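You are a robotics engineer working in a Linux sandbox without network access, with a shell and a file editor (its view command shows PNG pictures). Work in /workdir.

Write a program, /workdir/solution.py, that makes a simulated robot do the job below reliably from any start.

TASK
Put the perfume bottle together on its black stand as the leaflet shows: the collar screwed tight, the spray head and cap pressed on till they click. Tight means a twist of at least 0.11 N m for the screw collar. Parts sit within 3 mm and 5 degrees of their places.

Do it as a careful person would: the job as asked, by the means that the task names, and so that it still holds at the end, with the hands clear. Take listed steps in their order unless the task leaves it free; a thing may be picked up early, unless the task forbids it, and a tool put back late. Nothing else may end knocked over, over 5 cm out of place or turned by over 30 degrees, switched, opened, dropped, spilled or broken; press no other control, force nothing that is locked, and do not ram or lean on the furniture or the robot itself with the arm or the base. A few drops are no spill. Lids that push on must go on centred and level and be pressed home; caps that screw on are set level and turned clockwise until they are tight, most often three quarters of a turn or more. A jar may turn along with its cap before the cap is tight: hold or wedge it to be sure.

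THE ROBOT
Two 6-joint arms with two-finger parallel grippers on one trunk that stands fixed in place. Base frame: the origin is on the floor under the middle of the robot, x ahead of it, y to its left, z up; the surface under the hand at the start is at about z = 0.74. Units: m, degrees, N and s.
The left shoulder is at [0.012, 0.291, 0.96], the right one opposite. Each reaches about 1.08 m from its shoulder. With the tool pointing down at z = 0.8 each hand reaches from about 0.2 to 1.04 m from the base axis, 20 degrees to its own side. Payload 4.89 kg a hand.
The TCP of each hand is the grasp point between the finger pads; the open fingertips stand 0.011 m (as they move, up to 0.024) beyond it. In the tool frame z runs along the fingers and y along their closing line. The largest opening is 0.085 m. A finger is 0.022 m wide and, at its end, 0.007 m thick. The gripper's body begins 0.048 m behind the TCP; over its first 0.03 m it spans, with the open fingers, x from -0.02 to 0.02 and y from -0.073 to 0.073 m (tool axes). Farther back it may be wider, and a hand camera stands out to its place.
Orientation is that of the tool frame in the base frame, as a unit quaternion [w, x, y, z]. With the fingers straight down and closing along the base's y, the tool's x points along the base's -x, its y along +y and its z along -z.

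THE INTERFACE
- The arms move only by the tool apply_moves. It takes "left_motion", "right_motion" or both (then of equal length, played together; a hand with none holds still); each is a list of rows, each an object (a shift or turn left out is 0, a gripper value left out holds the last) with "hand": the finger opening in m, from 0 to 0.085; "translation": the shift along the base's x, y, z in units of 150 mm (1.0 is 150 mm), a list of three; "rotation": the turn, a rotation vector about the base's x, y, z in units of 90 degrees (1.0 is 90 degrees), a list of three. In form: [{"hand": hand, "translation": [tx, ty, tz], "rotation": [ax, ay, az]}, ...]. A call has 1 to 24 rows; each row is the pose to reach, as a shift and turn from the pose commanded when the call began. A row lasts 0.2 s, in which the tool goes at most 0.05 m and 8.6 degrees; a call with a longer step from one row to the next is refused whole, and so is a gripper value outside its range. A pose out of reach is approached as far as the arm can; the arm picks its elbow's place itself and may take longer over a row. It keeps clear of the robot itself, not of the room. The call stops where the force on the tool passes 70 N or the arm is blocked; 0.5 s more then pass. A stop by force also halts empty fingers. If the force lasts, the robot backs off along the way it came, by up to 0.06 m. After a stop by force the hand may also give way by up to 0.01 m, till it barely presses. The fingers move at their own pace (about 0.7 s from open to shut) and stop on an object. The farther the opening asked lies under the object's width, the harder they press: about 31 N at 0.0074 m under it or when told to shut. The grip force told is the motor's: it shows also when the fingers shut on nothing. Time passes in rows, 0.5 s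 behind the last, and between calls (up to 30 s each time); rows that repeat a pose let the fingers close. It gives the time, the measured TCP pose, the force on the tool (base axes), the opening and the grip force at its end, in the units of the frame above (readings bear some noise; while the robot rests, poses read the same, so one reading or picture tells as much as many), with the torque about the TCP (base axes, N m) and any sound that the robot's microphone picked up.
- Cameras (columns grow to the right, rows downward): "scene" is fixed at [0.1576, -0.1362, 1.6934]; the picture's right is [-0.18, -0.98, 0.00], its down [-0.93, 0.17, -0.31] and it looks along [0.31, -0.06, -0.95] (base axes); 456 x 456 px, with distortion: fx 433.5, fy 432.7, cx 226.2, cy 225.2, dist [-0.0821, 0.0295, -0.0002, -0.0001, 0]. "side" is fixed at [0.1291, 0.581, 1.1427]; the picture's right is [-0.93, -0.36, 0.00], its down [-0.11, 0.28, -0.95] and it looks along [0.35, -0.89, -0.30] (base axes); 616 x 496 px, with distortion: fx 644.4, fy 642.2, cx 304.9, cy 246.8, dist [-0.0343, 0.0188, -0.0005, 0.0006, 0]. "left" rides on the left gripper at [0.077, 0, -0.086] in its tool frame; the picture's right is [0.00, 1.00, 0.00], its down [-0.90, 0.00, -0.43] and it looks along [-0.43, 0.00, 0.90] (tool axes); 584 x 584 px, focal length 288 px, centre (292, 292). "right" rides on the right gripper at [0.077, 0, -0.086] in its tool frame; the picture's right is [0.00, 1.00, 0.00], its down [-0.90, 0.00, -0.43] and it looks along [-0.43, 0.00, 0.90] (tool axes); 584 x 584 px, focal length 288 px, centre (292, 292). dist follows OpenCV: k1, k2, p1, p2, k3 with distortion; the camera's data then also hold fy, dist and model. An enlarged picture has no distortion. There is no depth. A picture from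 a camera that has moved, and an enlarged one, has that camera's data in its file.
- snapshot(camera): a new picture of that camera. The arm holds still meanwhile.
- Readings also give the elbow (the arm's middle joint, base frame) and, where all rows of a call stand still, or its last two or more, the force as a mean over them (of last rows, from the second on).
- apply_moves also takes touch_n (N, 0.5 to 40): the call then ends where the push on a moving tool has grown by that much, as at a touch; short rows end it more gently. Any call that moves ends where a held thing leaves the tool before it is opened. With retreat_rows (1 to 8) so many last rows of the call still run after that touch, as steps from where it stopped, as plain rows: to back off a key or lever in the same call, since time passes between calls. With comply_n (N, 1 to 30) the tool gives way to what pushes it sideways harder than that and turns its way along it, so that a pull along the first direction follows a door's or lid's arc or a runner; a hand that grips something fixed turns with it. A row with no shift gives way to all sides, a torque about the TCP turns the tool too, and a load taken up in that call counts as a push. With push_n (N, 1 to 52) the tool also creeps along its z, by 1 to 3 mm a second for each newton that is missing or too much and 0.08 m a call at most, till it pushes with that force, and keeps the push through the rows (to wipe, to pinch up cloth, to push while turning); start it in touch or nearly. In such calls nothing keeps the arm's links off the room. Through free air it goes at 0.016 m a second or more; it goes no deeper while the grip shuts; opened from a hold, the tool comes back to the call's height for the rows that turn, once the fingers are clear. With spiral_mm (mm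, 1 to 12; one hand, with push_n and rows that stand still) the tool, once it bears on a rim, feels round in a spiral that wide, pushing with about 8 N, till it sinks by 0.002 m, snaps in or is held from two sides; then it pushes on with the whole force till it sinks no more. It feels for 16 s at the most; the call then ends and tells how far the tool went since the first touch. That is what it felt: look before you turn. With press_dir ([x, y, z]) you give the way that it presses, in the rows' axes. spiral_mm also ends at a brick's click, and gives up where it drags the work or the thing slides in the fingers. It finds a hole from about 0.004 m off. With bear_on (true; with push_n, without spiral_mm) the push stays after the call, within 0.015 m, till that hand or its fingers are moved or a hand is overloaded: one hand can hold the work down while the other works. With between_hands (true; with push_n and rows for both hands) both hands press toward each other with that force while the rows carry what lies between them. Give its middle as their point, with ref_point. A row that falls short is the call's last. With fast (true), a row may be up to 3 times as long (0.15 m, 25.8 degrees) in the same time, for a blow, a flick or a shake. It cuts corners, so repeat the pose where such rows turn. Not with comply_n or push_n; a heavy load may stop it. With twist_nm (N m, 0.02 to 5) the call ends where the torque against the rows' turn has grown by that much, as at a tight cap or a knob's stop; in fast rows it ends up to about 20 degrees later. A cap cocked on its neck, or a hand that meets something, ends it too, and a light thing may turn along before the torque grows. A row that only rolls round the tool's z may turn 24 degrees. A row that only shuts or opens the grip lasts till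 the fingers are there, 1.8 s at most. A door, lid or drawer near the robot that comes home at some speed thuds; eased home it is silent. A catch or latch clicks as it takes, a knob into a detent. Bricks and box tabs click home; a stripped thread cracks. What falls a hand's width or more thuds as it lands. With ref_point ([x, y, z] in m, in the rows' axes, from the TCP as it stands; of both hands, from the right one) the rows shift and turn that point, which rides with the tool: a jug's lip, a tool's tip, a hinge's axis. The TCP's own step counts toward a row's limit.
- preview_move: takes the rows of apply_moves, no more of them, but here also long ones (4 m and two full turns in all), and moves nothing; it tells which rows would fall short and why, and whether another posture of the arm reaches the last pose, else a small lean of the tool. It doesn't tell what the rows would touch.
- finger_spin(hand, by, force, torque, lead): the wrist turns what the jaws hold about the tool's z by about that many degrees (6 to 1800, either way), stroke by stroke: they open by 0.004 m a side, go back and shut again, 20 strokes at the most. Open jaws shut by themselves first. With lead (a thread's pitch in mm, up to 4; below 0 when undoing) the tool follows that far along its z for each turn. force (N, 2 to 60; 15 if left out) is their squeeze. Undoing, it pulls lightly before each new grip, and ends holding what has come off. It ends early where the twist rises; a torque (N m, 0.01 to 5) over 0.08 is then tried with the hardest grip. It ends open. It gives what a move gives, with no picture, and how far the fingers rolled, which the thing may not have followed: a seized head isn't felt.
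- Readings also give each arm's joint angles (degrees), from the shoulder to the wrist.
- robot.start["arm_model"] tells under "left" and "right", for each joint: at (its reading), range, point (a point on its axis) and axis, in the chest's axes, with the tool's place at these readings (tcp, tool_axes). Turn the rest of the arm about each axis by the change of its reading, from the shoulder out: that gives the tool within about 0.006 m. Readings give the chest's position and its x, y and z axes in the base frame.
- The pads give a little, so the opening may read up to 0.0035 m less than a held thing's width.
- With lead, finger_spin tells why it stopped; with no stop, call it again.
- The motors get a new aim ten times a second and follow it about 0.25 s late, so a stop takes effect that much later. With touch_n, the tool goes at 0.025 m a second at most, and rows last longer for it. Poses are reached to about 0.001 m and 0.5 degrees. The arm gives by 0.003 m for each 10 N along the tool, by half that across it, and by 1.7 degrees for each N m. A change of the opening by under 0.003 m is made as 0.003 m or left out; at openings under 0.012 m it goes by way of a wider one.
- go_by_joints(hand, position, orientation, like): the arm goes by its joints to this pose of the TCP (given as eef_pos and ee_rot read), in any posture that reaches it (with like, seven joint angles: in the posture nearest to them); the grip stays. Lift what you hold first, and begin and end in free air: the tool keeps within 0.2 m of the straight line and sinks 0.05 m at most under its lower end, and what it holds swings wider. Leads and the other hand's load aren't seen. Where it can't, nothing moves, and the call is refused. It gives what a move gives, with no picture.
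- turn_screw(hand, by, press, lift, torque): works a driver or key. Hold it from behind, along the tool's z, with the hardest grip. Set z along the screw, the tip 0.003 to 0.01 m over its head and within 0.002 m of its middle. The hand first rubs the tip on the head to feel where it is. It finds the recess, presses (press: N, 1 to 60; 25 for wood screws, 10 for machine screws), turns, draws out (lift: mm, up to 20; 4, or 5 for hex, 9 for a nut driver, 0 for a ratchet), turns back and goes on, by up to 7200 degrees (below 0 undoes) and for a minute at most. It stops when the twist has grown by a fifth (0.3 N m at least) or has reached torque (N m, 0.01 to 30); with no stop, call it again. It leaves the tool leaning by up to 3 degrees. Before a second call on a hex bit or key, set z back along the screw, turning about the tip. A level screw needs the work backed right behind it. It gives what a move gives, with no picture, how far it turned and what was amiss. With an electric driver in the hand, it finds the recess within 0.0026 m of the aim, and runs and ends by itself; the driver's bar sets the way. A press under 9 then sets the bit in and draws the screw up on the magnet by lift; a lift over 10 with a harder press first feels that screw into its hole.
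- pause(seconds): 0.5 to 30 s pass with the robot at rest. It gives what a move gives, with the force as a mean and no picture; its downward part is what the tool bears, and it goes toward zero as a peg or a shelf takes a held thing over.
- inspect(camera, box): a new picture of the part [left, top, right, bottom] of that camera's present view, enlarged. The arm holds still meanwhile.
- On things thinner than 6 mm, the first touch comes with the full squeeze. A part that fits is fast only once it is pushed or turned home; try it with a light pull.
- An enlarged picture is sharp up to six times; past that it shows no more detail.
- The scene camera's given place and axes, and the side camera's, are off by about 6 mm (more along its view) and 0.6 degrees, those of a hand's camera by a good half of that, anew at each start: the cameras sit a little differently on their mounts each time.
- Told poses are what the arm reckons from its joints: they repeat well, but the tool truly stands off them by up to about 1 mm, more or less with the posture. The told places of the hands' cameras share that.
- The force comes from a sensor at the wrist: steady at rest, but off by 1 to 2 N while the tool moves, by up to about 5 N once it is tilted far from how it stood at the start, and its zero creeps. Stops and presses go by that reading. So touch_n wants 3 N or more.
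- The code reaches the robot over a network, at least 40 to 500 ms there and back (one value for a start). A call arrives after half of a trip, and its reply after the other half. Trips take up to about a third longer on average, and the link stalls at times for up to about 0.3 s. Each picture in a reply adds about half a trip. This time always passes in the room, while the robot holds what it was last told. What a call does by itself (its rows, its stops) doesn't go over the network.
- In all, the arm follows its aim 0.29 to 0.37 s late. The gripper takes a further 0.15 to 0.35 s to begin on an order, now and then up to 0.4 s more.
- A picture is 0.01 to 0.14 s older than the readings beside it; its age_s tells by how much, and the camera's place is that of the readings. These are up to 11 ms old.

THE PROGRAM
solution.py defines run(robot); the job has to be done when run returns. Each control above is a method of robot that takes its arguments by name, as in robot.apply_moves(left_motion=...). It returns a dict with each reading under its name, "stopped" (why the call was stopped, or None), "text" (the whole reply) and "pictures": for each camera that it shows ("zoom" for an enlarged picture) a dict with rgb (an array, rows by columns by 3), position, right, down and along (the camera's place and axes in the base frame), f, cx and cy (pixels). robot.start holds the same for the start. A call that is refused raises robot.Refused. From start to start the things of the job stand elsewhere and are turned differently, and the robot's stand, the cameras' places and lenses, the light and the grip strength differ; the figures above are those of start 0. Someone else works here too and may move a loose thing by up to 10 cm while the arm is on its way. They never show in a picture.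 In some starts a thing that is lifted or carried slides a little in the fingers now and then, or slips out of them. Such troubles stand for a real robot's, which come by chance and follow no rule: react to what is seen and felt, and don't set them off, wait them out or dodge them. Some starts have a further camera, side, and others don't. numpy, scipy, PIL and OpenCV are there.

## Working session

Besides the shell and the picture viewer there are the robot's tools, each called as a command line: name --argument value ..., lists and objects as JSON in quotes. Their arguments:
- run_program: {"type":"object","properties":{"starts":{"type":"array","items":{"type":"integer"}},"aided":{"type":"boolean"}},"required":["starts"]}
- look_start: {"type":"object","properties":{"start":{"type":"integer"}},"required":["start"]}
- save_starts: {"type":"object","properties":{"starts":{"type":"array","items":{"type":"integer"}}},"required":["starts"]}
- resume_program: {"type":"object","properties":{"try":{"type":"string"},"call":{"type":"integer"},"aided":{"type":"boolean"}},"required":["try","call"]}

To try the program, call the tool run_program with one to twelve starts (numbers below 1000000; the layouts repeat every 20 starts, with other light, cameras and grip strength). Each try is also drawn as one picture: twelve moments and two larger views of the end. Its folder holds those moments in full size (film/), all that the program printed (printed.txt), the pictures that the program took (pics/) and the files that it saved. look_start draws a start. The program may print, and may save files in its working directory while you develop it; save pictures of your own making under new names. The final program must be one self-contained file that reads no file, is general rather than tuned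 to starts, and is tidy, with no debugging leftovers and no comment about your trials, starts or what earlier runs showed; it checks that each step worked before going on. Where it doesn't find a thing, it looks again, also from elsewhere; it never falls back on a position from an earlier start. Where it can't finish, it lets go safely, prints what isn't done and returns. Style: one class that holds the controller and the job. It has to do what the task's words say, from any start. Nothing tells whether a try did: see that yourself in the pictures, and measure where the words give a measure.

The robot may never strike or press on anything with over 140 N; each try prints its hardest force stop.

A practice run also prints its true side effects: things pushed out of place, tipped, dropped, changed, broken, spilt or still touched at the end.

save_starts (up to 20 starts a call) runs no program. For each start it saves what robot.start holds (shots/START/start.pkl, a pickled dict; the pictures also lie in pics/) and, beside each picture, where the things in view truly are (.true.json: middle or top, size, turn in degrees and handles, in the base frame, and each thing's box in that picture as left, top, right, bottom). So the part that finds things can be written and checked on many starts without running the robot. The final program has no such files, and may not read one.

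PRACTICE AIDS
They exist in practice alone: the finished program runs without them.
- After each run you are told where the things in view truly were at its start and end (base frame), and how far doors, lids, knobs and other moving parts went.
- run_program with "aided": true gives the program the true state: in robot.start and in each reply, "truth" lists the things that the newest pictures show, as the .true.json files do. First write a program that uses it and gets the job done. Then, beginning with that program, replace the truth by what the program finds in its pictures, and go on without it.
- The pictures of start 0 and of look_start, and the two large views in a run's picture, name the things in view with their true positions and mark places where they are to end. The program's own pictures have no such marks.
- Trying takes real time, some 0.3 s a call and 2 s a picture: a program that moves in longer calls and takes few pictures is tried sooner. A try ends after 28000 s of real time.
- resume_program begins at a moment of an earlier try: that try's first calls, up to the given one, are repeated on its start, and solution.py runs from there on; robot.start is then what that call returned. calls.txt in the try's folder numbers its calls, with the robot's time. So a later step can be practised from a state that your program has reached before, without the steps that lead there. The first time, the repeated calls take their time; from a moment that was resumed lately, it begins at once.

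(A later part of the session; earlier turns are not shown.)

```bash
cd /workdir/dev; ls -la . ..; cat p1_vision.py
```

```text
.:
total 140
drwxr-xr-x 2 agent agent  4096 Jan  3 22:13 .
drwxr-xr-x 7 agent agent  4096 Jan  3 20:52 ..
-rw-r--r-- 1 agent agent  2894 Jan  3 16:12 base0.py
-rw-r--r-- 1 agent agent   196 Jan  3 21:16 cal0_left.pkl
-rw-r--r-- 1 agent agent   196 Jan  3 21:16 cal0_right.pkl
-rw-r--r-- 1 agent agent  1460 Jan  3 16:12 e1.py
-rw-r--r-- 1 agent agent  2036 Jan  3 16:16 e2.py
-rw-r--r-- 1 agent agent  1862 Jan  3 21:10 e3.py
-rw-r--r-- 1 agent agent  1288 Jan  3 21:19 e4.py
-rw-r--r-- 1 agent agent  3409 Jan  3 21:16 geo.py
-rw-r--r-- 1 agent agent  4860 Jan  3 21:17 geo2.py
-rwxr-xr-x 1 agent agent   322 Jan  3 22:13 lg
-rw-r--r-- 1 agent agent   469 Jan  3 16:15 mont.py
-rw-r--r-- 1 agent agent  1597 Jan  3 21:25 off.py
-rw-r--r-- 1 agent agent 15567 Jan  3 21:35 p1_vision.py
-rw-r--r-- 1 agent agent 12527 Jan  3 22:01 p2_ctrl.py
-rw-r--r-- 1 agent agent  2762 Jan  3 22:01 p3_debug.py
-rw-r--r-- 1 agent agent   881 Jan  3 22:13 show.py
-rw-r--r-- 1 agent agent   822 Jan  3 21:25 t1.py
-rw-r--r-- 1 agent agent   856 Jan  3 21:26 t2.py
-rw-r--r-- 1 agent agent   578 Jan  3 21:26 t3.py
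-rw-r--r-- 1 agent agent   790 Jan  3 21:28 t4.py
-rw-r--r-- 1 agent agent  1442 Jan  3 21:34 t5.py
-rw-r--r-- 1 agent agent  4928 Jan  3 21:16 vis0.py
-rw-r--r-- 1 agent agent  1617 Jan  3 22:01 x1.py
-rw-r--r-- 1 agent agent   637 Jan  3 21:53 x2.py

..:
total 60
drwxr-xr-x  7 agent agent  4096 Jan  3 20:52 .
drwxr-xr-x 22 root  root   4096 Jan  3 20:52 ..
drwxr-xr-x  2 agent agent  4096 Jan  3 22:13 dev
drwxr-xr-x  2 agent agent  4096 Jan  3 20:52 pics
drwxr-xr-x 19 agent agent  4096 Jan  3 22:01 runs
drwxr-xr-x 22 agent agent  4096 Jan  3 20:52 shots
-rw-r--r--  1 agent agent 32473 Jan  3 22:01 solution.py
drwxr-xr-x  3 agent agent  4096 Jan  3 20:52 start0
"""Puts the refillable perfume bottle together on its stand.

Lengths are in mm and angles in degrees; they are converted at the robot's interface.
A pose is a 4 x 4 matrix. A part's frame has its origin in the middle of its foot, z up.
A hand's frame has its origin at the TCP and equals the base's axes when the fingers
point down and close along y, so its camera is on the -x side.
"""
import functools
import itertools

import cv2
import numpy as np
from numpy.linalg import inv, norm
from scipy.optimize import least_squares
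from scipy.spatial.transform import Rotation

# Each thing is made of sections (radius, height) swept round a circle, a square or the
# tray's oblong. A third figure marks a corner that does not show as a clean edge.
SECTIONS = {
    "tray": [("oblong", [(0, 0), (85, 0, 0), (85, 13), (81, 13.5), (81, 4, 0), (0, 4)])],
    "holder": [("round", [(3.5, 0, 0), (7.7, 0), (7.7, 90), (3.5, 90, 0)])],
    "stand": [("square", [(0, 0), (33, 0, 0), (32.7, 18.6), (31.5, 20, 0), (18.45, 20),
                          (17.25, 18.3), (17.3, 8, 0), (0, 8)])],
    "flask": [("square", [(0, 0), (17, 1), (17, 71), (0, 72)]),
              ("round", [(5.5, 71.9), (8.15, 71.9), (8.15, 88.3, 0), (7.67, 89), (6.24, 89),
                         (5.5, 88.1)])],
    "sleeve": [("square", [(17.5, 1.3), (19.5, 0, 0), (21.45, 1.3), (21.45, 58.7),
                           (19.5, 60, 0), (17.5, 58.7)])],
    "plate": [("square", [(22, 4, 0), (22, 1), (24.6, 0), (24.6, 4.2), (24.6, 9.5),
                          (24.2, 10.8), (12, 11, 0), (12, 4, 0)]),
              ("round", [(9.5, 4), (8.6, 4.7), (8.6, 10), (9.57, 11), (20, 11, 0), (20, 4, 0)])],
    "seal": [("round", [(3.3, 0), (4.5, 0), (5.2, 0.8), (5.2, 6), (8, 6), (8, 11), (4.15, 11),
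                        (3.3, 9.85)])],
    "pump": [("round", [(0, 0), (1.4, 1), (1.4, 66), (3, 69), (3, 84), (7.75, 84), (7.75, 87),
                        (5, 87), (5, 94.4), (4.4, 95), (1.83, 95), (1.83, 101.3), (1.3, 102),
                        (0, 102)])],
    "collar": [("round", [(8.56, 0.8), (9.4, 0), (12.25, 0), (12.3, 18.2), (11.5, 19),
                          (5.35, 19), (5.35, 17.2), (8.56, 17.2, 0)])],
    "band": [("round", [(12.95, 0.9), (13.75, 0), (17.85, 0), (17.85, 6), (16.85, 7),
                        (13.75, 7), (12.95, 6.2)])],
    "head": [("round", [(0, 6), (2.1, 6, 0), (2.1, 0.9), (3, 0), (6.47, 0), (6.47, 12.2),
                        (5.67, 13), (0, 13)])],
    "cap": [("round", [(0, 35), (12.9, 35, 0), (12.9, 1.2), (14, 0), (16.9, 0), (16.9, 36.5),
                       (13.9, 39.5), (8.95, 39.75), (0, 39.75)])],
}

# Height of each part's foot over the table in the finished bottle, in the leaflet's order.
SEAT = {"stand": 0, "flask": 8, "sleeve": 20, "plate": 76, "seal": 91, "pump": 18,
        "collar": 88, "band": 87, "head": 114, "cap": 94}


def frame(position=(0, 0, 0), turn=(0, 0, 0)):
    """The pose with this position and rotation vector."""
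    pose = np.eye(4)
    pose[:3, :3] = cv2.Rodrigues(np.radians(np.asarray(turn, float)))[0]
    pose[:3, 3] = position
    return pose


def level(position, yaw=0):
    return frame(position, (0, 0, yaw))


def raised(pose, height):
    return frame((0, 0, height)) @ pose


def at_height(pose, z):
    return raised(pose, z - pose[2, 3])


def carry(pose, points):
    return np.asarray(points) @ pose[:3, :3].T + pose[:3, 3]


def turn_of(pose):
    return Rotation.from_matrix(pose[:3, :3]).as_rotvec(degrees=True)


def blend(start, end, share):
    change = inv(start) @ end
    return start @ frame(change[:3, 3] * share, turn_of(change) * share)


def yaw_of(pose):
    return np.degrees(np.arctan2(-pose[0, 1], pose[1, 1]))


def tilt_of(pose):
    return np.degrees(np.arccos(np.clip(pose[2, 2], -1, 1)))


def wrap(angle, period=360):
    return (angle + period / 2) % period - period / 2


def is_round(name):
    return SECTIONS[name][0][0] == "round"


def size_of(name):
    """Half width and height."""
    return np.max([corner[:2] for _, section in SECTIONS[name] for corner in section], axis=0)


def finger_reach(opening):
    """How far the fingertips stand beyond the TCP."""
    return np.interp(opening, [0, 13, 25, 36, 50, 66, 85], [24, 24.4, 23.8, 23, 21, 17.5, 11])


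def sweep(kind, radius):
    """Points and tangents of one loop of edge, as complex numbers."""
    if kind == "round":
        ring = np.exp(2j * np.pi * np.linspace(0, 1, int(16 + 3 * radius), endpoint=False))
        return ring * radius, ring * 1j
    span = 0.8 if kind == "oblong" else 0.9
    side = radius * (1 + 1j * np.linspace(-span, span, min(24, int(6 + radius * 0.8))))
    quarters = np.repeat(1j ** np.arange(4), len(side))
    points = np.tile(side, 4) * quarters
    if kind == "oblong":
        points += points.real * 10 / radius
    return points, quarters * 1j


@functools.lru_cache(maxsize=None)
def distance_maps(name):
    """Signed distance from each section, in cells of 0.1 mm with a border of 15 mm."""
    maps = []
    for kind, section in SECTIONS[name]:
        corners = np.int32([(round(c[0] * 10), round(c[1] * 10) + 150) for c in section])
        solid = cv2.fillPoly(np.zeros(corners.max(0)[::-1] + 150, np.uint8), [corners], 1)
        outer, inner = (cv2.distanceTransform(m, cv2.DIST_L2, 5) for m in (1 - solid, solid))
        maps.append((kind, (outer - inner) / 10))
    return maps


def distance(name, pose, points):
    """Signed distance of points from a thing; true up to 15 mm."""
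    x, y, z = np.moveaxis(carry(inv(pose), points), -1, 0)
    nearest = np.inf
    for kind, cells in distance_maps(name):
        if kind == "round":
            radius = np.hypot(x, y)
        elif kind == "square":
            radius = np.maximum(abs(x), abs(y))
        else:
            radius = 70 + np.hypot(np.maximum(abs(x) - 80, 0), np.maximum(abs(y) - 70, 0))
        rows = np.clip(z * 10 + 150.5, 0, cells.shape[0] - 1).astype(int)
        columns = np.clip(radius * 10 + 0.5, 0, cells.shape[1] - 1).astype(int)
        nearest = np.minimum(nearest, cells[rows, columns])
    return nearest


def edges_of(name, eye):
    """Points and tangents of a thing's edges and of its flanks seen from eye, in its frame."""
    points, tangents = [], []
    for kind, section in SECTIONS[name]:
        for corner, following in zip(section, section[1:] + section[:1]):
            if len(corner) > 2 or corner[0] == 0:
                continue
            radius, z = corner
            loop, along = sweep(kind, radius)
            points.append(np.c_[loop.real, loop.imag, np.full(len(loop), z)])
            tangents.append(np.c_[along.real, along.imag, np.zeros(len(loop))])
            rise = abs(following[1] - z)
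            if len(following) > 2 or abs(following[0] - radius) > 0.2 or rise < 3.5:
                continue
            if kind == "round":
                half = np.arccos(min(1, radius / max(np.hypot(*eye[:2]), 1e-6)))
                feet = radius * np.exp(1j * (np.arctan2(eye[1], eye[0]) + np.array([half, -half])))
            else:
                feet = radius * (1 + 1j) * 1j ** np.arange(4)
            heights = np.linspace(z, following[1], int(4 + rise * 0.3))[1:-1]
            points.append([(foot.real, foot.imag, h) for foot in feet for h in heights])
            tangents.append([(0, 0, 1)] * len(points[-1]))
    return np.vstack(points), np.vstack(tangents)


def make_view(picture, table=0):
    """A picture without distortion, with its camera's told pose over the table."""
    f, cx, cy = picture["f"], picture["cx"], picture["cy"]
    lens = np.array([[f, 0, cx], [0, picture.get("fy", f), cy], [0, 0, 1]], float)
    rgb = np.ascontiguousarray(picture["rgb"], np.uint8)
    if picture.get("dist") is not None:
        rgb = cv2.undistort(rgb, lens, np.array(picture["dist"], float))
    axes = Rotation.from_matrix(np.c_[picture["right"], picture["down"], picture["along"]])
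    camera = frame(np.array(picture["position"]) * 1000 - (0, 0, table),
                   axes.as_rotvec(degrees=True))
    return {"rgb": rgb, "smooth": cv2.GaussianBlur(np.float32(rgb), (0, 0), 0.8), "lens": lens,
            "told": camera, "camera": camera, "fields": {}}


def project(view, points):
    seen = carry(inv(view["camera"]), points) @ view["lens"].T
    return seen[..., :2] / np.maximum(seen[..., 2:], 1)


def pixel_size(view, point):
    return max(carry(inv(view["camera"]), point)[2], 1) / view["lens"][0, 0]


def plane_map(view, origin, axes):
    """Homography from a grid with this origin and these two steps to the picture."""
    to_camera = inv(view["camera"])
    return view["lens"] @ np.c_[to_camera[:3, :3] @ axes, carry(to_camera, origin)]


def in_picture(view, pose, points, tangents):
    """Pixels and edge normals of a thing's edge points."""
    pixels = project(view, carry(pose, points))
    along = project(view, carry(pose, points + tangents * 0.1)) - pixels
    along /= norm(along, axis=1, keepdims=True) + 1e-12
    return pixels, along[:, ::-1] * (1, -1)


def outline(view, model, pose):
    """The edge points and tangents of a model that the view can show.

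    A model lists (name, pose in the model, counts); what does not count only hides.
    """
    eye = carry(inv(pose), view["camera"][:3, 3])
    points, tangents = [], []
    for name, place, counts in model:
        if counts:
            own_points, own_tangents = edges_of(name, carry(inv(place), eye))
            points.append(carry(place, own_points))
            tangents.append(own_tangents @ place[:3, :3].T)
    points, tangents = np.vstack(points), np.vstack(tangents)
    rays = (eye - points) / norm(eye - points, axis=1, keepdims=True)
    steps = points[:, None] + rays[:, None] * np.geomspace(0.35, 170, 50)[:, None]
    hidden = np.zeros(steps.shape[:2], bool)
    for name, place, _ in model:
        hidden |= distance(name, place, steps) < -0.15
    if "hand" in view:
        steps = carry(inv(view["hand"]) @ pose, steps)
        beyond = abs(steps[..., 1]) - view["opening"] / 2
        hidden |= ((abs(steps[..., 0]) < 11.3) & (beyond > -0.25) & (beyond < 15)
                   & (steps[..., 2] > -finger_reach(view["opening"]) - 0.5))
        if view["load"] and view["load"][0] != model[0][0]:
            hidden |= distance(*view["load"], steps) < 1
    shown = ~hidden.any(1)
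    return points[shown], tangents[shown]


def edge_field(view, shrink):
    """For twelve directions, how clearly each pixel lies on an edge across that direction."""
    if shrink not in view["fields"]:
        image = cv2.resize(np.float32(view["rgb"]), None, fx=1 / shrink, fy=1 / shrink,
                           interpolation=cv2.INTER_AREA)
        gx, gy = cv2.Scharr(image, -1, 1, 0) / 32, cv2.Scharr(image, -1, 0, 1) / 32
        xx, yy, xy = (gx * gx).sum(2), (gy * gy).sum(2), (gx * gy).sum(2)
        total = xx + yy + cv2.GaussianBlur(xx + yy, (0, 0), 2) / 2 + 1 + image.mean(2) / 12
        angles = np.float32(np.arange(12) * np.pi / 6)
        view["fields"][shrink] = [((xx - yy) * np.cos(a) + 2 * xy * np.sin(a)) / total
                                  for a in angles]
    return view["fields"][shrink]


def search(view, model, guess, reach, step, axes=np.eye(3)[:, :2]):
    """The best (score, pose) among shifts of the guess in a plane."""
    points, tangents = outline(view, model, guess)
    if len(points) < 12:
        return 0, guess
    some = np.linspace(0, len(points) - 1, min(len(points), 120)).astype(int)
    _, normals = in_picture(view, guess, points[some], tangents[some])
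    points = carry(guess, points[some])
    pixel = pixel_size(view, points.mean(0))
    step = max(step, 0.7 * pixel)
    shrink = max(1, int(step / pixel + 0.3))
    field, count = edge_field(view, shrink), int(np.ceil(reach / step))
    to_small = np.array([[1, 0, (1 - shrink) / 2], [0, 1, (1 - shrink) / 2], [0, 0, shrink]])
    grid = to_small @ plane_map(view, points[0], axes * step)
    origins = carry(inv(view["camera"]), points - axes.sum(1) * count * step)
    directions = np.round(np.arctan2(normals[:, 1], normals[:, 0]) * 12 / np.pi).astype(int) % 12
    scores = 0
    for origin, direction in zip(origins @ (to_small @ view["lens"]).T, directions):
        grid[:, 2] = origin
        scores += cv2.warpPerspective(field[direction], grid, (2 * count + 1,) * 2,
                                      flags=cv2.INTER_LINEAR | cv2.WARP_INVERSE_MAP)
    _, best, _, cell = cv2.minMaxLoc(scores)
    return best / len(points), frame(axes @ (np.array(cell) - count) * step) @ guess


def nearest_edges(view, pixels, normals, window):
    """How far along each normal the picture has an edge, and how clear it is."""
    offsets = np.arange(-window - 2, window + 2.1, 0.5)
    profile = 0
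    for aside in range(-2, 3):
        start = pixels + aside * normals[:, ::-1] * (1, -1)
        line = np.float32(start[:, None] + offsets[:, None] * normals[:, None])
        profile += cv2.remap(view["smooth"], line, None, cv2.INTER_LINEAR,
                             borderMode=cv2.BORDER_REPLICATE) / 5
    slope = norm(profile[:, 2:] - profile[:, :-2], axis=2)
    slope /= np.sqrt(0.2 + profile.mean((1, 2))[:, None] / 150)
    before, here, after = slope[:, :-2], slope[:, 1:-1], slope[:, 2:]
    within = ((pixels > 2) & (pixels < np.array(view["rgb"].shape[1::-1]) - 3)).all(1)
    peak = (here > before) & (here >= after) & (here > 1.3) & within[:, None]
    places = offsets[2:-2] + peak * (before - after) / np.minimum(before - 2 * here + after, -1e-6) / 4
    clarity = peak * here / (here + 4)
    pick = np.arange(len(pixels)), (clarity * np.exp(-(places / window) ** 2)).argmax(1)
    return places[pick], clarity[pick]


def fit(view, model, pose, slack, pivot=None, start=0.8):
    """Fits a pose to the picture's edges and gives (score, pose).

    slack holds the likely shifts and turns in the pivot's axes; start is how far off it may be.
    """
    pivot = frame(pose[:3, 3]) if pivot is None else pivot
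    local = inv(pivot) @ pose

    def moved(change):
        return pivot @ frame(change[:3], change[3:]) @ local

    change, stiffness = np.zeros(6), np.diag(1 / np.array(slack, float) ** 2)
    for stage, share in enumerate((1, 1, 0.7, 0.5, 0.35, 0.25, 0, 0)):
        if stage in (0, 3):
            points, tangents = outline(view, model, moved(change))
            if len(points) < 12:
                return 0, pose
            pixel = pixel_size(view, carry(pose, points.mean(0)))
        window = max(1.5, 0.2 / pixel, share * start / pixel)
        pixels, normals = in_picture(view, moved(change), points, tangents)
        offsets, clarity = nearest_edges(view, pixels, normals, window)
        weights = clarity / (1 + (1.5 * offsets / window) ** 2) ** 2 / (window / 2) ** 2 / 4
        rates = np.array([((project(view, carry(moved(change + small), points)) - pixels)
                           * normals).sum(1) * 100 for small in np.eye(6) / 100])
        change += np.linalg.solve(rates * weights @ rates.T + stiffness,
                                  rates * weights @ offsets - stiffness @ change)
    return np.mean(clarity * np.exp(-(offsets / window) ** 4)), moved(change)


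def alone(name):
    """The model of one thing."""
    return [(name, np.eye(4), True)]


def stacked(name, built, counting=()):
    """The model of the bottle as built so far, in the frame of its part name."""
    return alone(name) + [(other, frame((0, 0, SEAT[other] - SEAT[name])), other in counting)
                          for other in built if other != name]
```

```bash
cd /workdir/dev; cat p2_ctrl.py; echo ------; cat p3_debug.py; echo ------; cat x1.py; echo -----; cat lg; cat show.py; cat off.py
```

```text
HANDS = {"left": 1, "right": -1}

# For each part: the hand, its foot's height where it waits in the tray, the fingertips'
# height over its foot, and the part that it goes onto.
STEPS = {"flask": ("left", 4, 42, "stand"), "sleeve": ("left", 4, 30, "flask"),
         "plate": ("right", 11, 1.5, "flask"), "seal": ("left", 7, 7, "flask"),
         "pump": ("left", 10, 88, "seal"), "collar": ("right", 4, 4, "pump"),
         "band": ("right", 4, 1.5, "collar"), "head": ("right", 4, 2, "pump"),
         "cap": ("right", 4, 14, "collar")}


class BottleAssembler:
    def __init__(self, robot):
        self.robot = robot
        self.state = robot.start
        self.table = dict.fromkeys(HANDS, 740.0)
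        self.mount = dict.fromkeys(HANDS, np.eye(4))
        self.load = dict.fromkeys(HANDS)
        self.aim = {hand: self.pose(hand) for hand in HANDS}
        self.trays = {}
        self.places = {}
        self.built = ["stand"]

    # Motion

    def pose(self, hand):
        w, x, y, z = self.state[hand + "_ee_rot"]
        turn = Rotation.from_quat([x, y, z, w]) * Rotation.from_quat([0, 1, 0, 0])
        position = np.array(self.state[hand + "_eef_pos"]) * 1000 - (0, 0, self.table[hand])
        return frame(position, turn.as_rotvec(degrees=True))

    def opening(self, hand):
        return self.state[hand + "_opening"] * 1000

    def call(self, control, **arguments):
        reply = getattr(self.robot, control)(**arguments)
        self.state = {**self.state, **reply}
        return reply

    def move(self, hand, *targets, opening=None, step=45, **options):
        """Goes through the targets and tells whether it got there without a stop."""
        path = [self.aim[hand]]
        for target in targets:
            start = path[-1]
            change = inv(start) @ target
            count = int(max(norm(change[:3, 3]) / step, norm(turn_of(change)) / 7.5)) + 1
            path += [blend(start, target, row / count) for row in range(1, count + 1)]
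        for first in range(1, len(path), 22):
            start, poses = self.aim[hand], path[first:first + 22]
            rows = [{"translation": ((pose - start)[:3, 3] / 150).tolist(),
                     "rotation": (turn_of(pose @ inv(start)) / 90).tolist()} for pose in poses]
            if opening is not None:
                rows[0]["hand"] = min(opening, 85) / 1000
            stopped = self.call("apply_moves", **{hand + "_motion": rows}, **options)["stopped"]
            if stopped and list(options) == ["touch_n"]:
                line, gone = (poses[-1] - start)[:3, 3], (self.pose(hand) - start)[:3, 3]
                self.aim[hand] = blend(start, poses[-1], gone @ line / (line @ line + 1e-9))
            elif stopped or "push_n" in options:
                self.aim[hand] = self.pose(hand)
            else:
                self.aim[hand] = blend(poses[-1], self.pose(hand), 0.15)
            if stopped:
                return False
        return True

    def grip(self, hand, opening):
        self.call("apply_moves", **{hand + "_motion": [{"hand": min(opening, 85) / 1000}]})

    def travel(self, hand, target, opening=None):
        """Goes to the target by way of a height that clears the work."""
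        now = self.pose(hand)
        if norm((target - now)[:2, 3]) < 5:
            return self.move(hand, target, opening=opening)
        below = -self.load[hand][1][2, 3] if self.load[hand] else 24
        height = max(145 + below, now[2, 3], target[2, 3])
        return self.move(hand, at_height(now, height), at_height(target, height), target,
                         opening=opening)

    def park(self, hand):
        x, y = self.places["stand"][:2, 3]
        spot = level((x - 50, y + HANDS[hand] * 340, 250))
        if norm((spot - self.pose(hand))[:3, 3]) > 20:
            self.travel(hand, spot)

    # Seeing

    def look(self, hand, points, margin):
        """An enlarged view of these points from the hand's camera."""
        lens = make_view(self.robot.start["pictures"][hand])["lens"]
        camera = self.pose(hand) @ self.camera_in_hand[hand] @ self.mount[hand]
        wide = {"camera": camera, "lens": lens}
        pixels = project(wide, points)
        spare = margin / min(pixel_size(wide, point) for point in points)
        low, high = np.clip((pixels.min(0) - spare, pixels.max(0) + spare), 0, 584)
        half = max(40, (high - low).max() / 2)
        middle = np.clip((low + high) / 2, half, 584 - half)
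        box = [int(edge) for edge in (*(middle - half), *(middle + half))]
        picture = self.call("inspect", camera=hand, box=box)["pictures"]["zoom"]
        view = make_view(picture, self.table[hand])
        view.update(camera=view["told"] @ self.mount[hand], hand=self.pose(hand),
                    opening=self.opening(hand), load=self.load[hand])
        return view

    def match(self, view, model, guess, reach, yaws=(0,), slack=None):
        step = max(0.4, reach / 60)
        _, pose = max((search(view, model, guess @ level((0, 0, 0), yaw), reach, step)
                       for yaw in yaws), key=lambda found: found[0])
        turns = not all(is_round(name) for name, _, counts in model if counts)
        return fit(view, model, pose, slack or (3, 3, 0.01, 0.01, 0.01, 5 if turns else 0.01),
                   start=2 * step)

    def survey_table(self):
        view = make_view(self.robot.start["pictures"]["scene"], 740)
        for hand, side in HANDS.items():
            self.trays[hand] = self.match(view, alone("tray"), level((550, side * 340 - 40, 0)),
                                          330, range(-180, 0, 4))[1]
        middle = sum(tray[:3, 3] for tray in self.trays.values()) / 2
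        self.places["stand"] = self.match(view, alone("stand"), level(middle), 100,
                                          range(-45, 45, 5))[1]

    def calibrate(self, hand):
        stand = self.places["stand"]
        yaw = yaw_of(stand)
        sightings = []
        for turn, ahead, aside, height in ((0, 40, 0, 170), (0, 0, 0, 65), (70, 0, 0, 65),
                                           (-70, 0, 0, 65), (0, 32, 0, 65)):
            target = level(stand[:3, 3], turn) @ frame((ahead, aside, height))
            (self.move if sightings else self.travel)(hand, target, opening=85)
            reach = 12 if sightings else 45
            view = self.look(hand, carry(stand, [(0, 0, 20)]), 45 + reach)
            score, stand = self.match(view, alone("stand"), stand, reach,
                                      (0,) if sightings else range(-9, 10, 3))
            ray = carry(stand, (0, 0, 19)) - view["camera"][:3, 3]
            score, seen = max((fit(view, alone("stand"), frame(ray / norm(ray) * farther) @ stand,
                                   (9, 9, 9, 1, 1, 3), start=2) for farther in range(-12, 13, 3)),
                              key=lambda found: found[0])
            score, seen = fit(view, alone("stand"), seen, (9, 9, 9, 1, 1, 3))
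            sightings.append((view["told"], inv(view["camera"]) @ seen))
        corners = np.array(list(itertools.product((-25, 25), (-25, 25), [19])))

        def misfit(x):
            mount, place = frame(x[:3], x[3:6]), stand @ level((x[6], x[7], 0), x[8])
            errors = [x[:6] / (4, 4, 4, 0.5, 0.5, 0.5) * 0.15]
            for told, seen in sightings:
                a, b = carry(inv(told @ mount) @ place, corners), carry(seen, corners)
                error = (a[:, :2] / a[:, 2:] - b[:, :2] / b[:, 2:]) * b[:, 2:]
                errors += [error.mean(0), 2 * (error - error.mean(0)).ravel()]
            return np.concatenate(errors)

        best = least_squares(misfit, np.zeros(9))
        x = best.x
        print("calib", hand, np.round(x, 2), np.round(best.fun[6:].reshape(-1, 10), 2))
        self.mount[hand] = frame(x[:3], x[3:6])
        stand = self.places["stand"] = stand @ level((x[6], x[7], 0), x[8])
        self.move(hand, raised(stand, 50), opening=40)
        self.grip(hand, 40)
        self.move(hand, raised(stand, 35), step=0.8, touch_n=3)
        error = self.pose(hand)[2, 3] - finger_reach(self.opening(hand)) - 20
        print("touch", error, self.state[hand + "_force"])
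        self.move(hand, raised(stand, 60))

    def find(self, hand, name):
        _, rest, _, _ = STEPS[name]
        tray = self.trays[hand]
        self.travel(hand, level(tray[:3, 3] + (30, 0, 220)), opening=85)
        reach = 200 if name == "band" else 110
        model = alone(name) + [("holder", frame((0, 0, -6)), True)] * (name == "pump")
        view = self.look(hand, [tray[:3, 3]], reach + 30)
        score, pose = self.match(view, model, level(tray[:3, 3] + (0, 0, rest),
                                                    wrap(yaw_of(tray), 90)), reach,
                                 (0,) if is_round(name) else range(-45, 45, 5))
        if distance("tray", tray, carry(pose, (0, 0, -rest))) > 5:
            score, pose = self.match(view, model, at_height(pose, 0), 10)
        return model, pose

    def pick(self, hand, name):
        model, pose = self.find(hand, name)
        radius, height = size_of(name)
        width = 10 if name == "pump" else 2 * radius
        grasp = STEPS[name][2] + finger_reach(width)
        self.travel(hand, raised(pose, height + 40), opening=85)
        for _ in range(3):
            view = self.look(hand, carry(pose, [(0, 0, max(0, height - 70)), (0, 0, height)]),
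                             1.4 * radius + 8)
            score, pose = self.match(view, model, pose, 8)
            if score > 0.45:
                break
            model, pose = self.find(hand, name)
            self.travel(hand, raised(pose, height + 40), opening=85)
        self.move(hand, raised(pose, height + 30), opening=width + 10)
        self.move(hand, raised(pose, grasp), touch_n=5)
        self.grip(hand, width + 3)
        self.grip(hand, 0)
        held = inv(self.pose(hand)) @ pose
        print("held", np.round(held[:3, 3], 2), np.round(turn_of(held), 2))
        self.load[hand] = name, frame(held[:3, 3] * (1, 0, 1), turn_of(held) * (0, 1, 0))
        self.move(hand, raised(pose, grasp + (90 if name == "pump" else 10)), step=10)

    def put(self, hand, name):
        stand, onto = self.places["stand"], STEPS[name][3]
        top = max(SEAT[part] + size_of(part)[1] for part in self.built)
        held = self.load[hand][1]
        radius, height = size_of(name)
        self.travel(hand, stand @ frame((32, 0, top + 15)) @ inv(held))
        part = self.pose(hand) @ held
        view = self.look(hand, carry(part, [(0, 0, 0), (0, 0, height)]), 1.3 * radius + 5)
        pivot = self.pose(hand) @ frame((0, 0, -15))
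        score, part = fit(view, alone(name), part, (1.5, 0.5, 0.4, 0.5, 2, 0.5), pivot, 1.5)
        held = inv(self.pose(hand)) @ part
        print("held", np.round(held[:3, 3], 2), np.round(turn_of(held), 2), score)
        self.load[hand] = name, held
        view = self.look(hand, carry(stand, [(0, 0, max(20, top - 30)), (0, 0, top)]),
                         45 if name == "flask" else 30)
        score, stand = self.match(view, stacked("stand", self.built, self.built), stand, 8)
        self.places["stand"] = stand
        score, below = fit(view, stacked(onto, self.built), raised(stand, SEAT[onto]),
                           (0.5, 0.5, 0.01, 0.01, 0.01, 1), start=0.5)
        seat = raised(below, SEAT[name] - SEAT[onto]) @ inv(held)
        self.move(hand, raised(seat, top + 15 - SEAT[name]), raised(seat, top + 9 - SEAT[name]))
        self.move(hand, raised(seat, top + 3 - SEAT[name]), step=4)
        self.move(hand, raised(seat, -4), step=2, touch_n=6)
        print("seated", name, np.round((self.pose(hand) - seat)[:3, 3], 2))
        self.finish(hand, name, seat)
        self.grip(hand, self.opening(hand) + 10)
        self.load[hand] = None
        self.built.append(name)
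        self.move(hand, raised(self.pose(hand), 60), step=20)

    def finish(self, hand, name, seat):
        pass

    def assemble(self):
        self.camera_in_hand = {hand: inv(self.pose(hand)) @ make_view(
            self.robot.start["pictures"][hand], 740)["told"] for hand in HANDS}
        self.survey_table()
        self.park("left")
        self.calibrate("right")
        self.park("right")
        self.calibrate("left")
        for name, (hand, *_) in STEPS.items():
            self.park("left" if hand == "right" else "right")
            self.pick(hand, name)
            self.put(hand, name)


def run(robot):
    BottleAssembler(robot).assemble()
------


# ---- development only ----
import pickle as _pk, traceback as _tb
from PIL import Image as _Im
np.set_printoptions(suppress=True, linewidth=200)
_N={'perfume stand':'stand','glass flask':'flask','lacquer sleeve':'sleeve','square shoulder plate':'plate','neck seal':'seal','pump with its dip tube':'pump','neck band':'band','screw collar':'collar','spray head':'head','round perfume cap':'cap','bottle tray':'tray_l','trim tray':'tray_r','perfume leaflet':'leaflet'}
_G={'n':0,'T':{},'k':0}
def _truth(r):
    for t in r.get('truth') or []:
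        n=_N.get(t['name'])
        if n:
            v=(round(t['centre'][0]*1000),round(t['centre'][1]*1000),round(t['foot_top_z'][0]*1000-740),round(t['foot_top_z'][1]*1000-740),round(t['yaw']),round(t['tilt']))
            if _G['T'].get(n)!=v: print('      TRUE',n,v)
            _G['T'][n]=v
_call=BottleAssembler.call
def _dcall(self,control,**a):
    r=_call(self,control,**a); _G['n']+=1
    h=a.get('hand') or a.get('camera') or ('left' if 'left_motion' in a else 'right')
    if control in('inspect','snapshot'):
        print(f"#{_G['n']} {control} {h}")
    else:
        if h not in HANDS: h='right'
        p=self.pose(h); o={k:v for k,v in a.items() if not k.endswith('motion') and k!='hand'}
        extra=[l for l in r['text'].split('\n') if l and not l.startswith(('left_','right_','chest','t:','left joints','right joints','truth'))]
        print(f"#{_G['n']} {control[:5]} {h[0]} n{len(a.get(h+'_motion',[]))} t{r['t']}",np.round(p[:3,3],1),np.round(turn_of(p),1),'F',r[h+'_force'],'M',r[h+'_moment'],'o',round(r[h+'_opening']*1000,1),r[h+'_gripper_force'],o or '',' | '.join(extra)[:420])
    _truth(r)
    return r
BottleAssembler.call=_dcall
_move=BottleAssembler.move
def _dmove(self,hand,*t,**k):
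    ok=_move(self,hand,*t,**k)
    if ok: print('      err',np.round((self.pose(hand)-t[-1])[:3,3],2),np.round(turn_of(self.pose(hand)@inv(t[-1])),2))
    return ok
BottleAssembler.move=_dmove
_fit=fit
def fit(view,model,pose,*a,**k):
    s,T=_fit(view,model,pose,*a,**k)
    if k.get('start')==2: return s,T
    print('   fit',model[0][0],len(model),round(s,2),np.round(T[:3,3],2),np.round(turn_of(T),2))
    if 'id' not in view: view['id']=_G['n']; view['fits']=[]
    view['fits'].append((model,pose,T,s,a,k))
    d={q:view[q] for q in view if q not in('smooth','fields','rgb')}; d['truth']=dict(_G['T'])
    if 'jpg' not in view: d['jpg']=view['jpg']=cv2.imencode('.jpg',view['rgb'],[cv2.IMWRITE_JPEG_QUALITY,97,cv2.IMWRITE_JPEG_SAMPLING_FACTOR,cv2.IMWRITE_JPEG_SAMPLING_FACTOR_444])[1]
    _pk.dump(d,open(f"v{view['id']:03d}.pkl",'wb'))
    return s,T
_run=run
def run(robot):
    _truth(robot.start)
    try: _run(robot)
    except Exception: print(_tb.format_exc())
    print(' '*3000)
------
def _fin(self,hand,name,seat):
    if name=='collar':
        start=self.pose(hand)
        axis=carry(seat@self.load[hand][1],(0,0,0))
        z=start[2,3]; turned=0; yaw=yaw_of(start)
        for stroke in range(10):
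            free=self.move(hand,self.aim[hand]@level((0,0,0),-85-yaw),push_n=9,twist_nm=0.06)
            turned+=yaw-yaw_of(self.pose(hand))
            print('turned',turned,'sunk',z-self.pose(hand)[2,3])
            self.grip(hand,33)
            yaw=75 if free else 40
            self.move(hand,level((*axis[:2],z-min(turned/180,6)+1),yaw))
            zero=self.state[hand+'_moment'][2]
            self.grip(hand,0)
            if not free: break
        for k in range(10):
            r=self.call('apply_moves',right_motion=[dict(rotation=[0,0,-min(i+1,3)*1.5/90]) for i in range(4)],push_n=14)
        self.aim[hand]=self.pose(hand)
    if name in('head','cap'):
        top=level(carry(seat@self.load[hand][1],(0,0,size_of(name)[1])),yaw_of(seat))
        self.grip(hand,self.opening(hand)+10)
        self.move(hand,raised(top,24+15),step=15)
        self.grip(hand,0)
        self.move(hand,raised(top,24-4),step=1.5,touch_n=4)
        for f in (10,20,30,40,50):
            r=self.call('apply_moves',right_motion=[{}]*6,push_n=f)
            if 'click' in r['text']: print([(k,v) for k,v in r.items() if not k.startswith(('left','right','truth','text'))]); break
        self.aim[hand]=self.pose(hand)
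        self.move(hand,raised(top,24+6),step=5)
        self.move(hand,raised(top,24-4),step=1,touch_n=4)
        self.move(hand,raised(top,24+6),step=5)
BottleAssembler.finish=_fin
-----
#!/bin/bash
# lg RUN from to [width]
f=/workdir/runs/${1/_/_start}/printed.txt
awk -v a=$2 -v b=$3 '/^#[0-9]/{n=substr($1,2)+0} n>=a&&n<=b' $f | sed 's/the force on the tool changed by as much as was asked; the commanded pose now lies on the row.s line, as far along as the tool got/TOUCH/; s/  */ /g' | cut -c1-${4:-200}
"""show.py RUNDIR cols size [ids...]: overlays of the last fit of each saved view"""
from off import *
def loadv(f):
    v=pickle.load(open(f,'rb')); v['rgb']=cv2.imdecode(v['jpg'],1); v['smooth']=cv2.GaussianBlur(np.float32(v['rgb']),(0,0),0.8); v['fields']={}; return v
if __name__=='__main__':
    d='/workdir/runs/'+sys.argv[1].replace('_','_start'); ids=sys.argv[4:]
    fs=sorted(glob.glob(d+'/v*.pkl'))
    if len(ids)==1 and '-' in ids[0]:
        a,b=map(int,ids[0].split('-')); fs=[f for f in fs if a<=int(os.path.basename(f)[1:-4])<=b]
    elif ids: fs=[f'{d}/v{int(i):03d}.pkl' for i in ids]
    ims=[]
    for f in fs:
        v=loadv(f); m,_,T,s,*_=v['fits'][-1]; im=draw(v,m,T) if not os.environ.get('RAW') else v['rgb']
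        cv2.putText(im,f"{v['id']} {m[0][0]} {s:.2f}",(5,30),0,1,(0,255,255),2); ims.append(im)
    sheet(ims,int(sys.argv[2]),int(sys.argv[3]))
import sys,os,pickle,json,glob,time
sys.path.insert(0,'/workdir/dev')
from p1_vision import *
from PIL import Image
NAMES={'perfume stand':'stand','glass flask':'flask','lacquer sleeve':'sleeve','square shoulder plate':'plate','neck seal':'seal','pump with its dip tube':'pump','neck band':'band','screw collar':'collar','spray head':'head','round perfume cap':'cap','bottle tray':'tray_l','trim tray':'tray_r','perfume leaflet':'leaflet'}
def truth(i):
    T={}
    for f in glob.glob(f'/workdir/shots/{i}/pics/*.true.json'):
        for x in json.load(open(f))['things']:
            if x['name'] in NAMES: T[NAMES[x['name']]]=level(np.r_[x['centre'][:2],x['foot_top_z'][0]]*1000,x['yaw'])
    return T
def load(f):
    d=pickle.load(open(f+'.pkl','rb')) if os.path.exists(f+'.pkl') else json.load(open(f+'.json')); d['rgb']=np.array(Image.open(f+'.png').convert('RGB')); v=make_view(d); v['raw']=d; return v
def draw(v,model,T,im=None):
    P,D=outline(v,model,T); im=v['rgb'].copy() if im is None else im
    if len(P)==0: return im
    uv,n=in_picture(v,T,P,D); W=max(1.5,.2/pixel_size(v,carry(T,P.mean(0)))); o,w=nearest_edges(v,uv,n,W)
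    for p,a,b in zip(np.clip(uv,-99,999),o,w): cv2.circle(im,tuple(np.round(p*8).astype(int).tolist()),7,(0,255,0) if b>0 and abs(a)<W*.8 else (0,80,255),-1,cv2.LINE_AA,3)
    return im
def sheet(ims,cols,size,out='/tmp/a.png'):
    ims=[cv2.resize(i,(size,size),interpolation=cv2.INTER_AREA) for i in ims]
    while len(ims)%cols: ims.append(ims[0]*0)
    Image.fromarray(np.vstack([np.hstack(ims[i:i+cols]) for i in range(0,len(ims),cols)])).save(out)
```

```bash
cd /workdir; ls runs runs/013_start0 runs/013_start0/film | head -120; ls shots/0 shots/0/pics
```

```text
runs:
002_start0
003_start1
004_start0
005_start0
006_start0
007_start0
008_start0
009_start0
010_start0
011_start0
012_start0
013_start0
013_start1
013_start2
013_start4
013_start5
013_start6

runs/013_start0:
calls.txt
film
film.png
pics
printed.txt
solution.py
v000.pkl
v003.pkl
v005.pkl
v007.pkl
v009.pkl
v011.pkl
v018.pkl
v020.pkl
v022.pkl
v024.pkl
v026.pkl
v032.pkl
v034.pkl
v041.pkl
v042.pkl
v049.pkl
v051.pkl
v058.pkl
v059.pkl
v068.pkl
v070.pkl
v077.pkl
v078.pkl
v086.pkl
v088.pkl
v095.pkl
v096.pkl
v103.pkl
v105.pkl
v112.pkl
v113.pkl
v123.pkl
v125.pkl
v132.pkl
v133.pkl
v182.pkl
v184.pkl
v186.pkl
v188.pkl
v190.pkl
v192.pkl
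v194.pkl
v202.pkl
v203.pkl
v210.pkl
v212.pkl
v219.pkl
v220.pkl
v239.pkl
v241.pkl
v243.pkl
v245.pkl
v247.pkl
v249.pkl
v251.pkl
v259.pkl
v260.pkl

runs/013_start0/film:
00_0s.png
01_26s.png
02_55s.png
03_79s.png
04_107s.png
05_135s.png
06_162s.png
07_205s.png
08_261s.png
09_325s.png
10_405s.png
11_482s.png
shots/0:
pics
start.pkl

shots/0/pics:
000_left.json
000_left.png
000_left.true.json
000_right.json
000_right.png
000_right.true.json
000_scene.json
000_scene.png
000_scene.true.json
000_side.json
000_side.png
000_side.true.json
```

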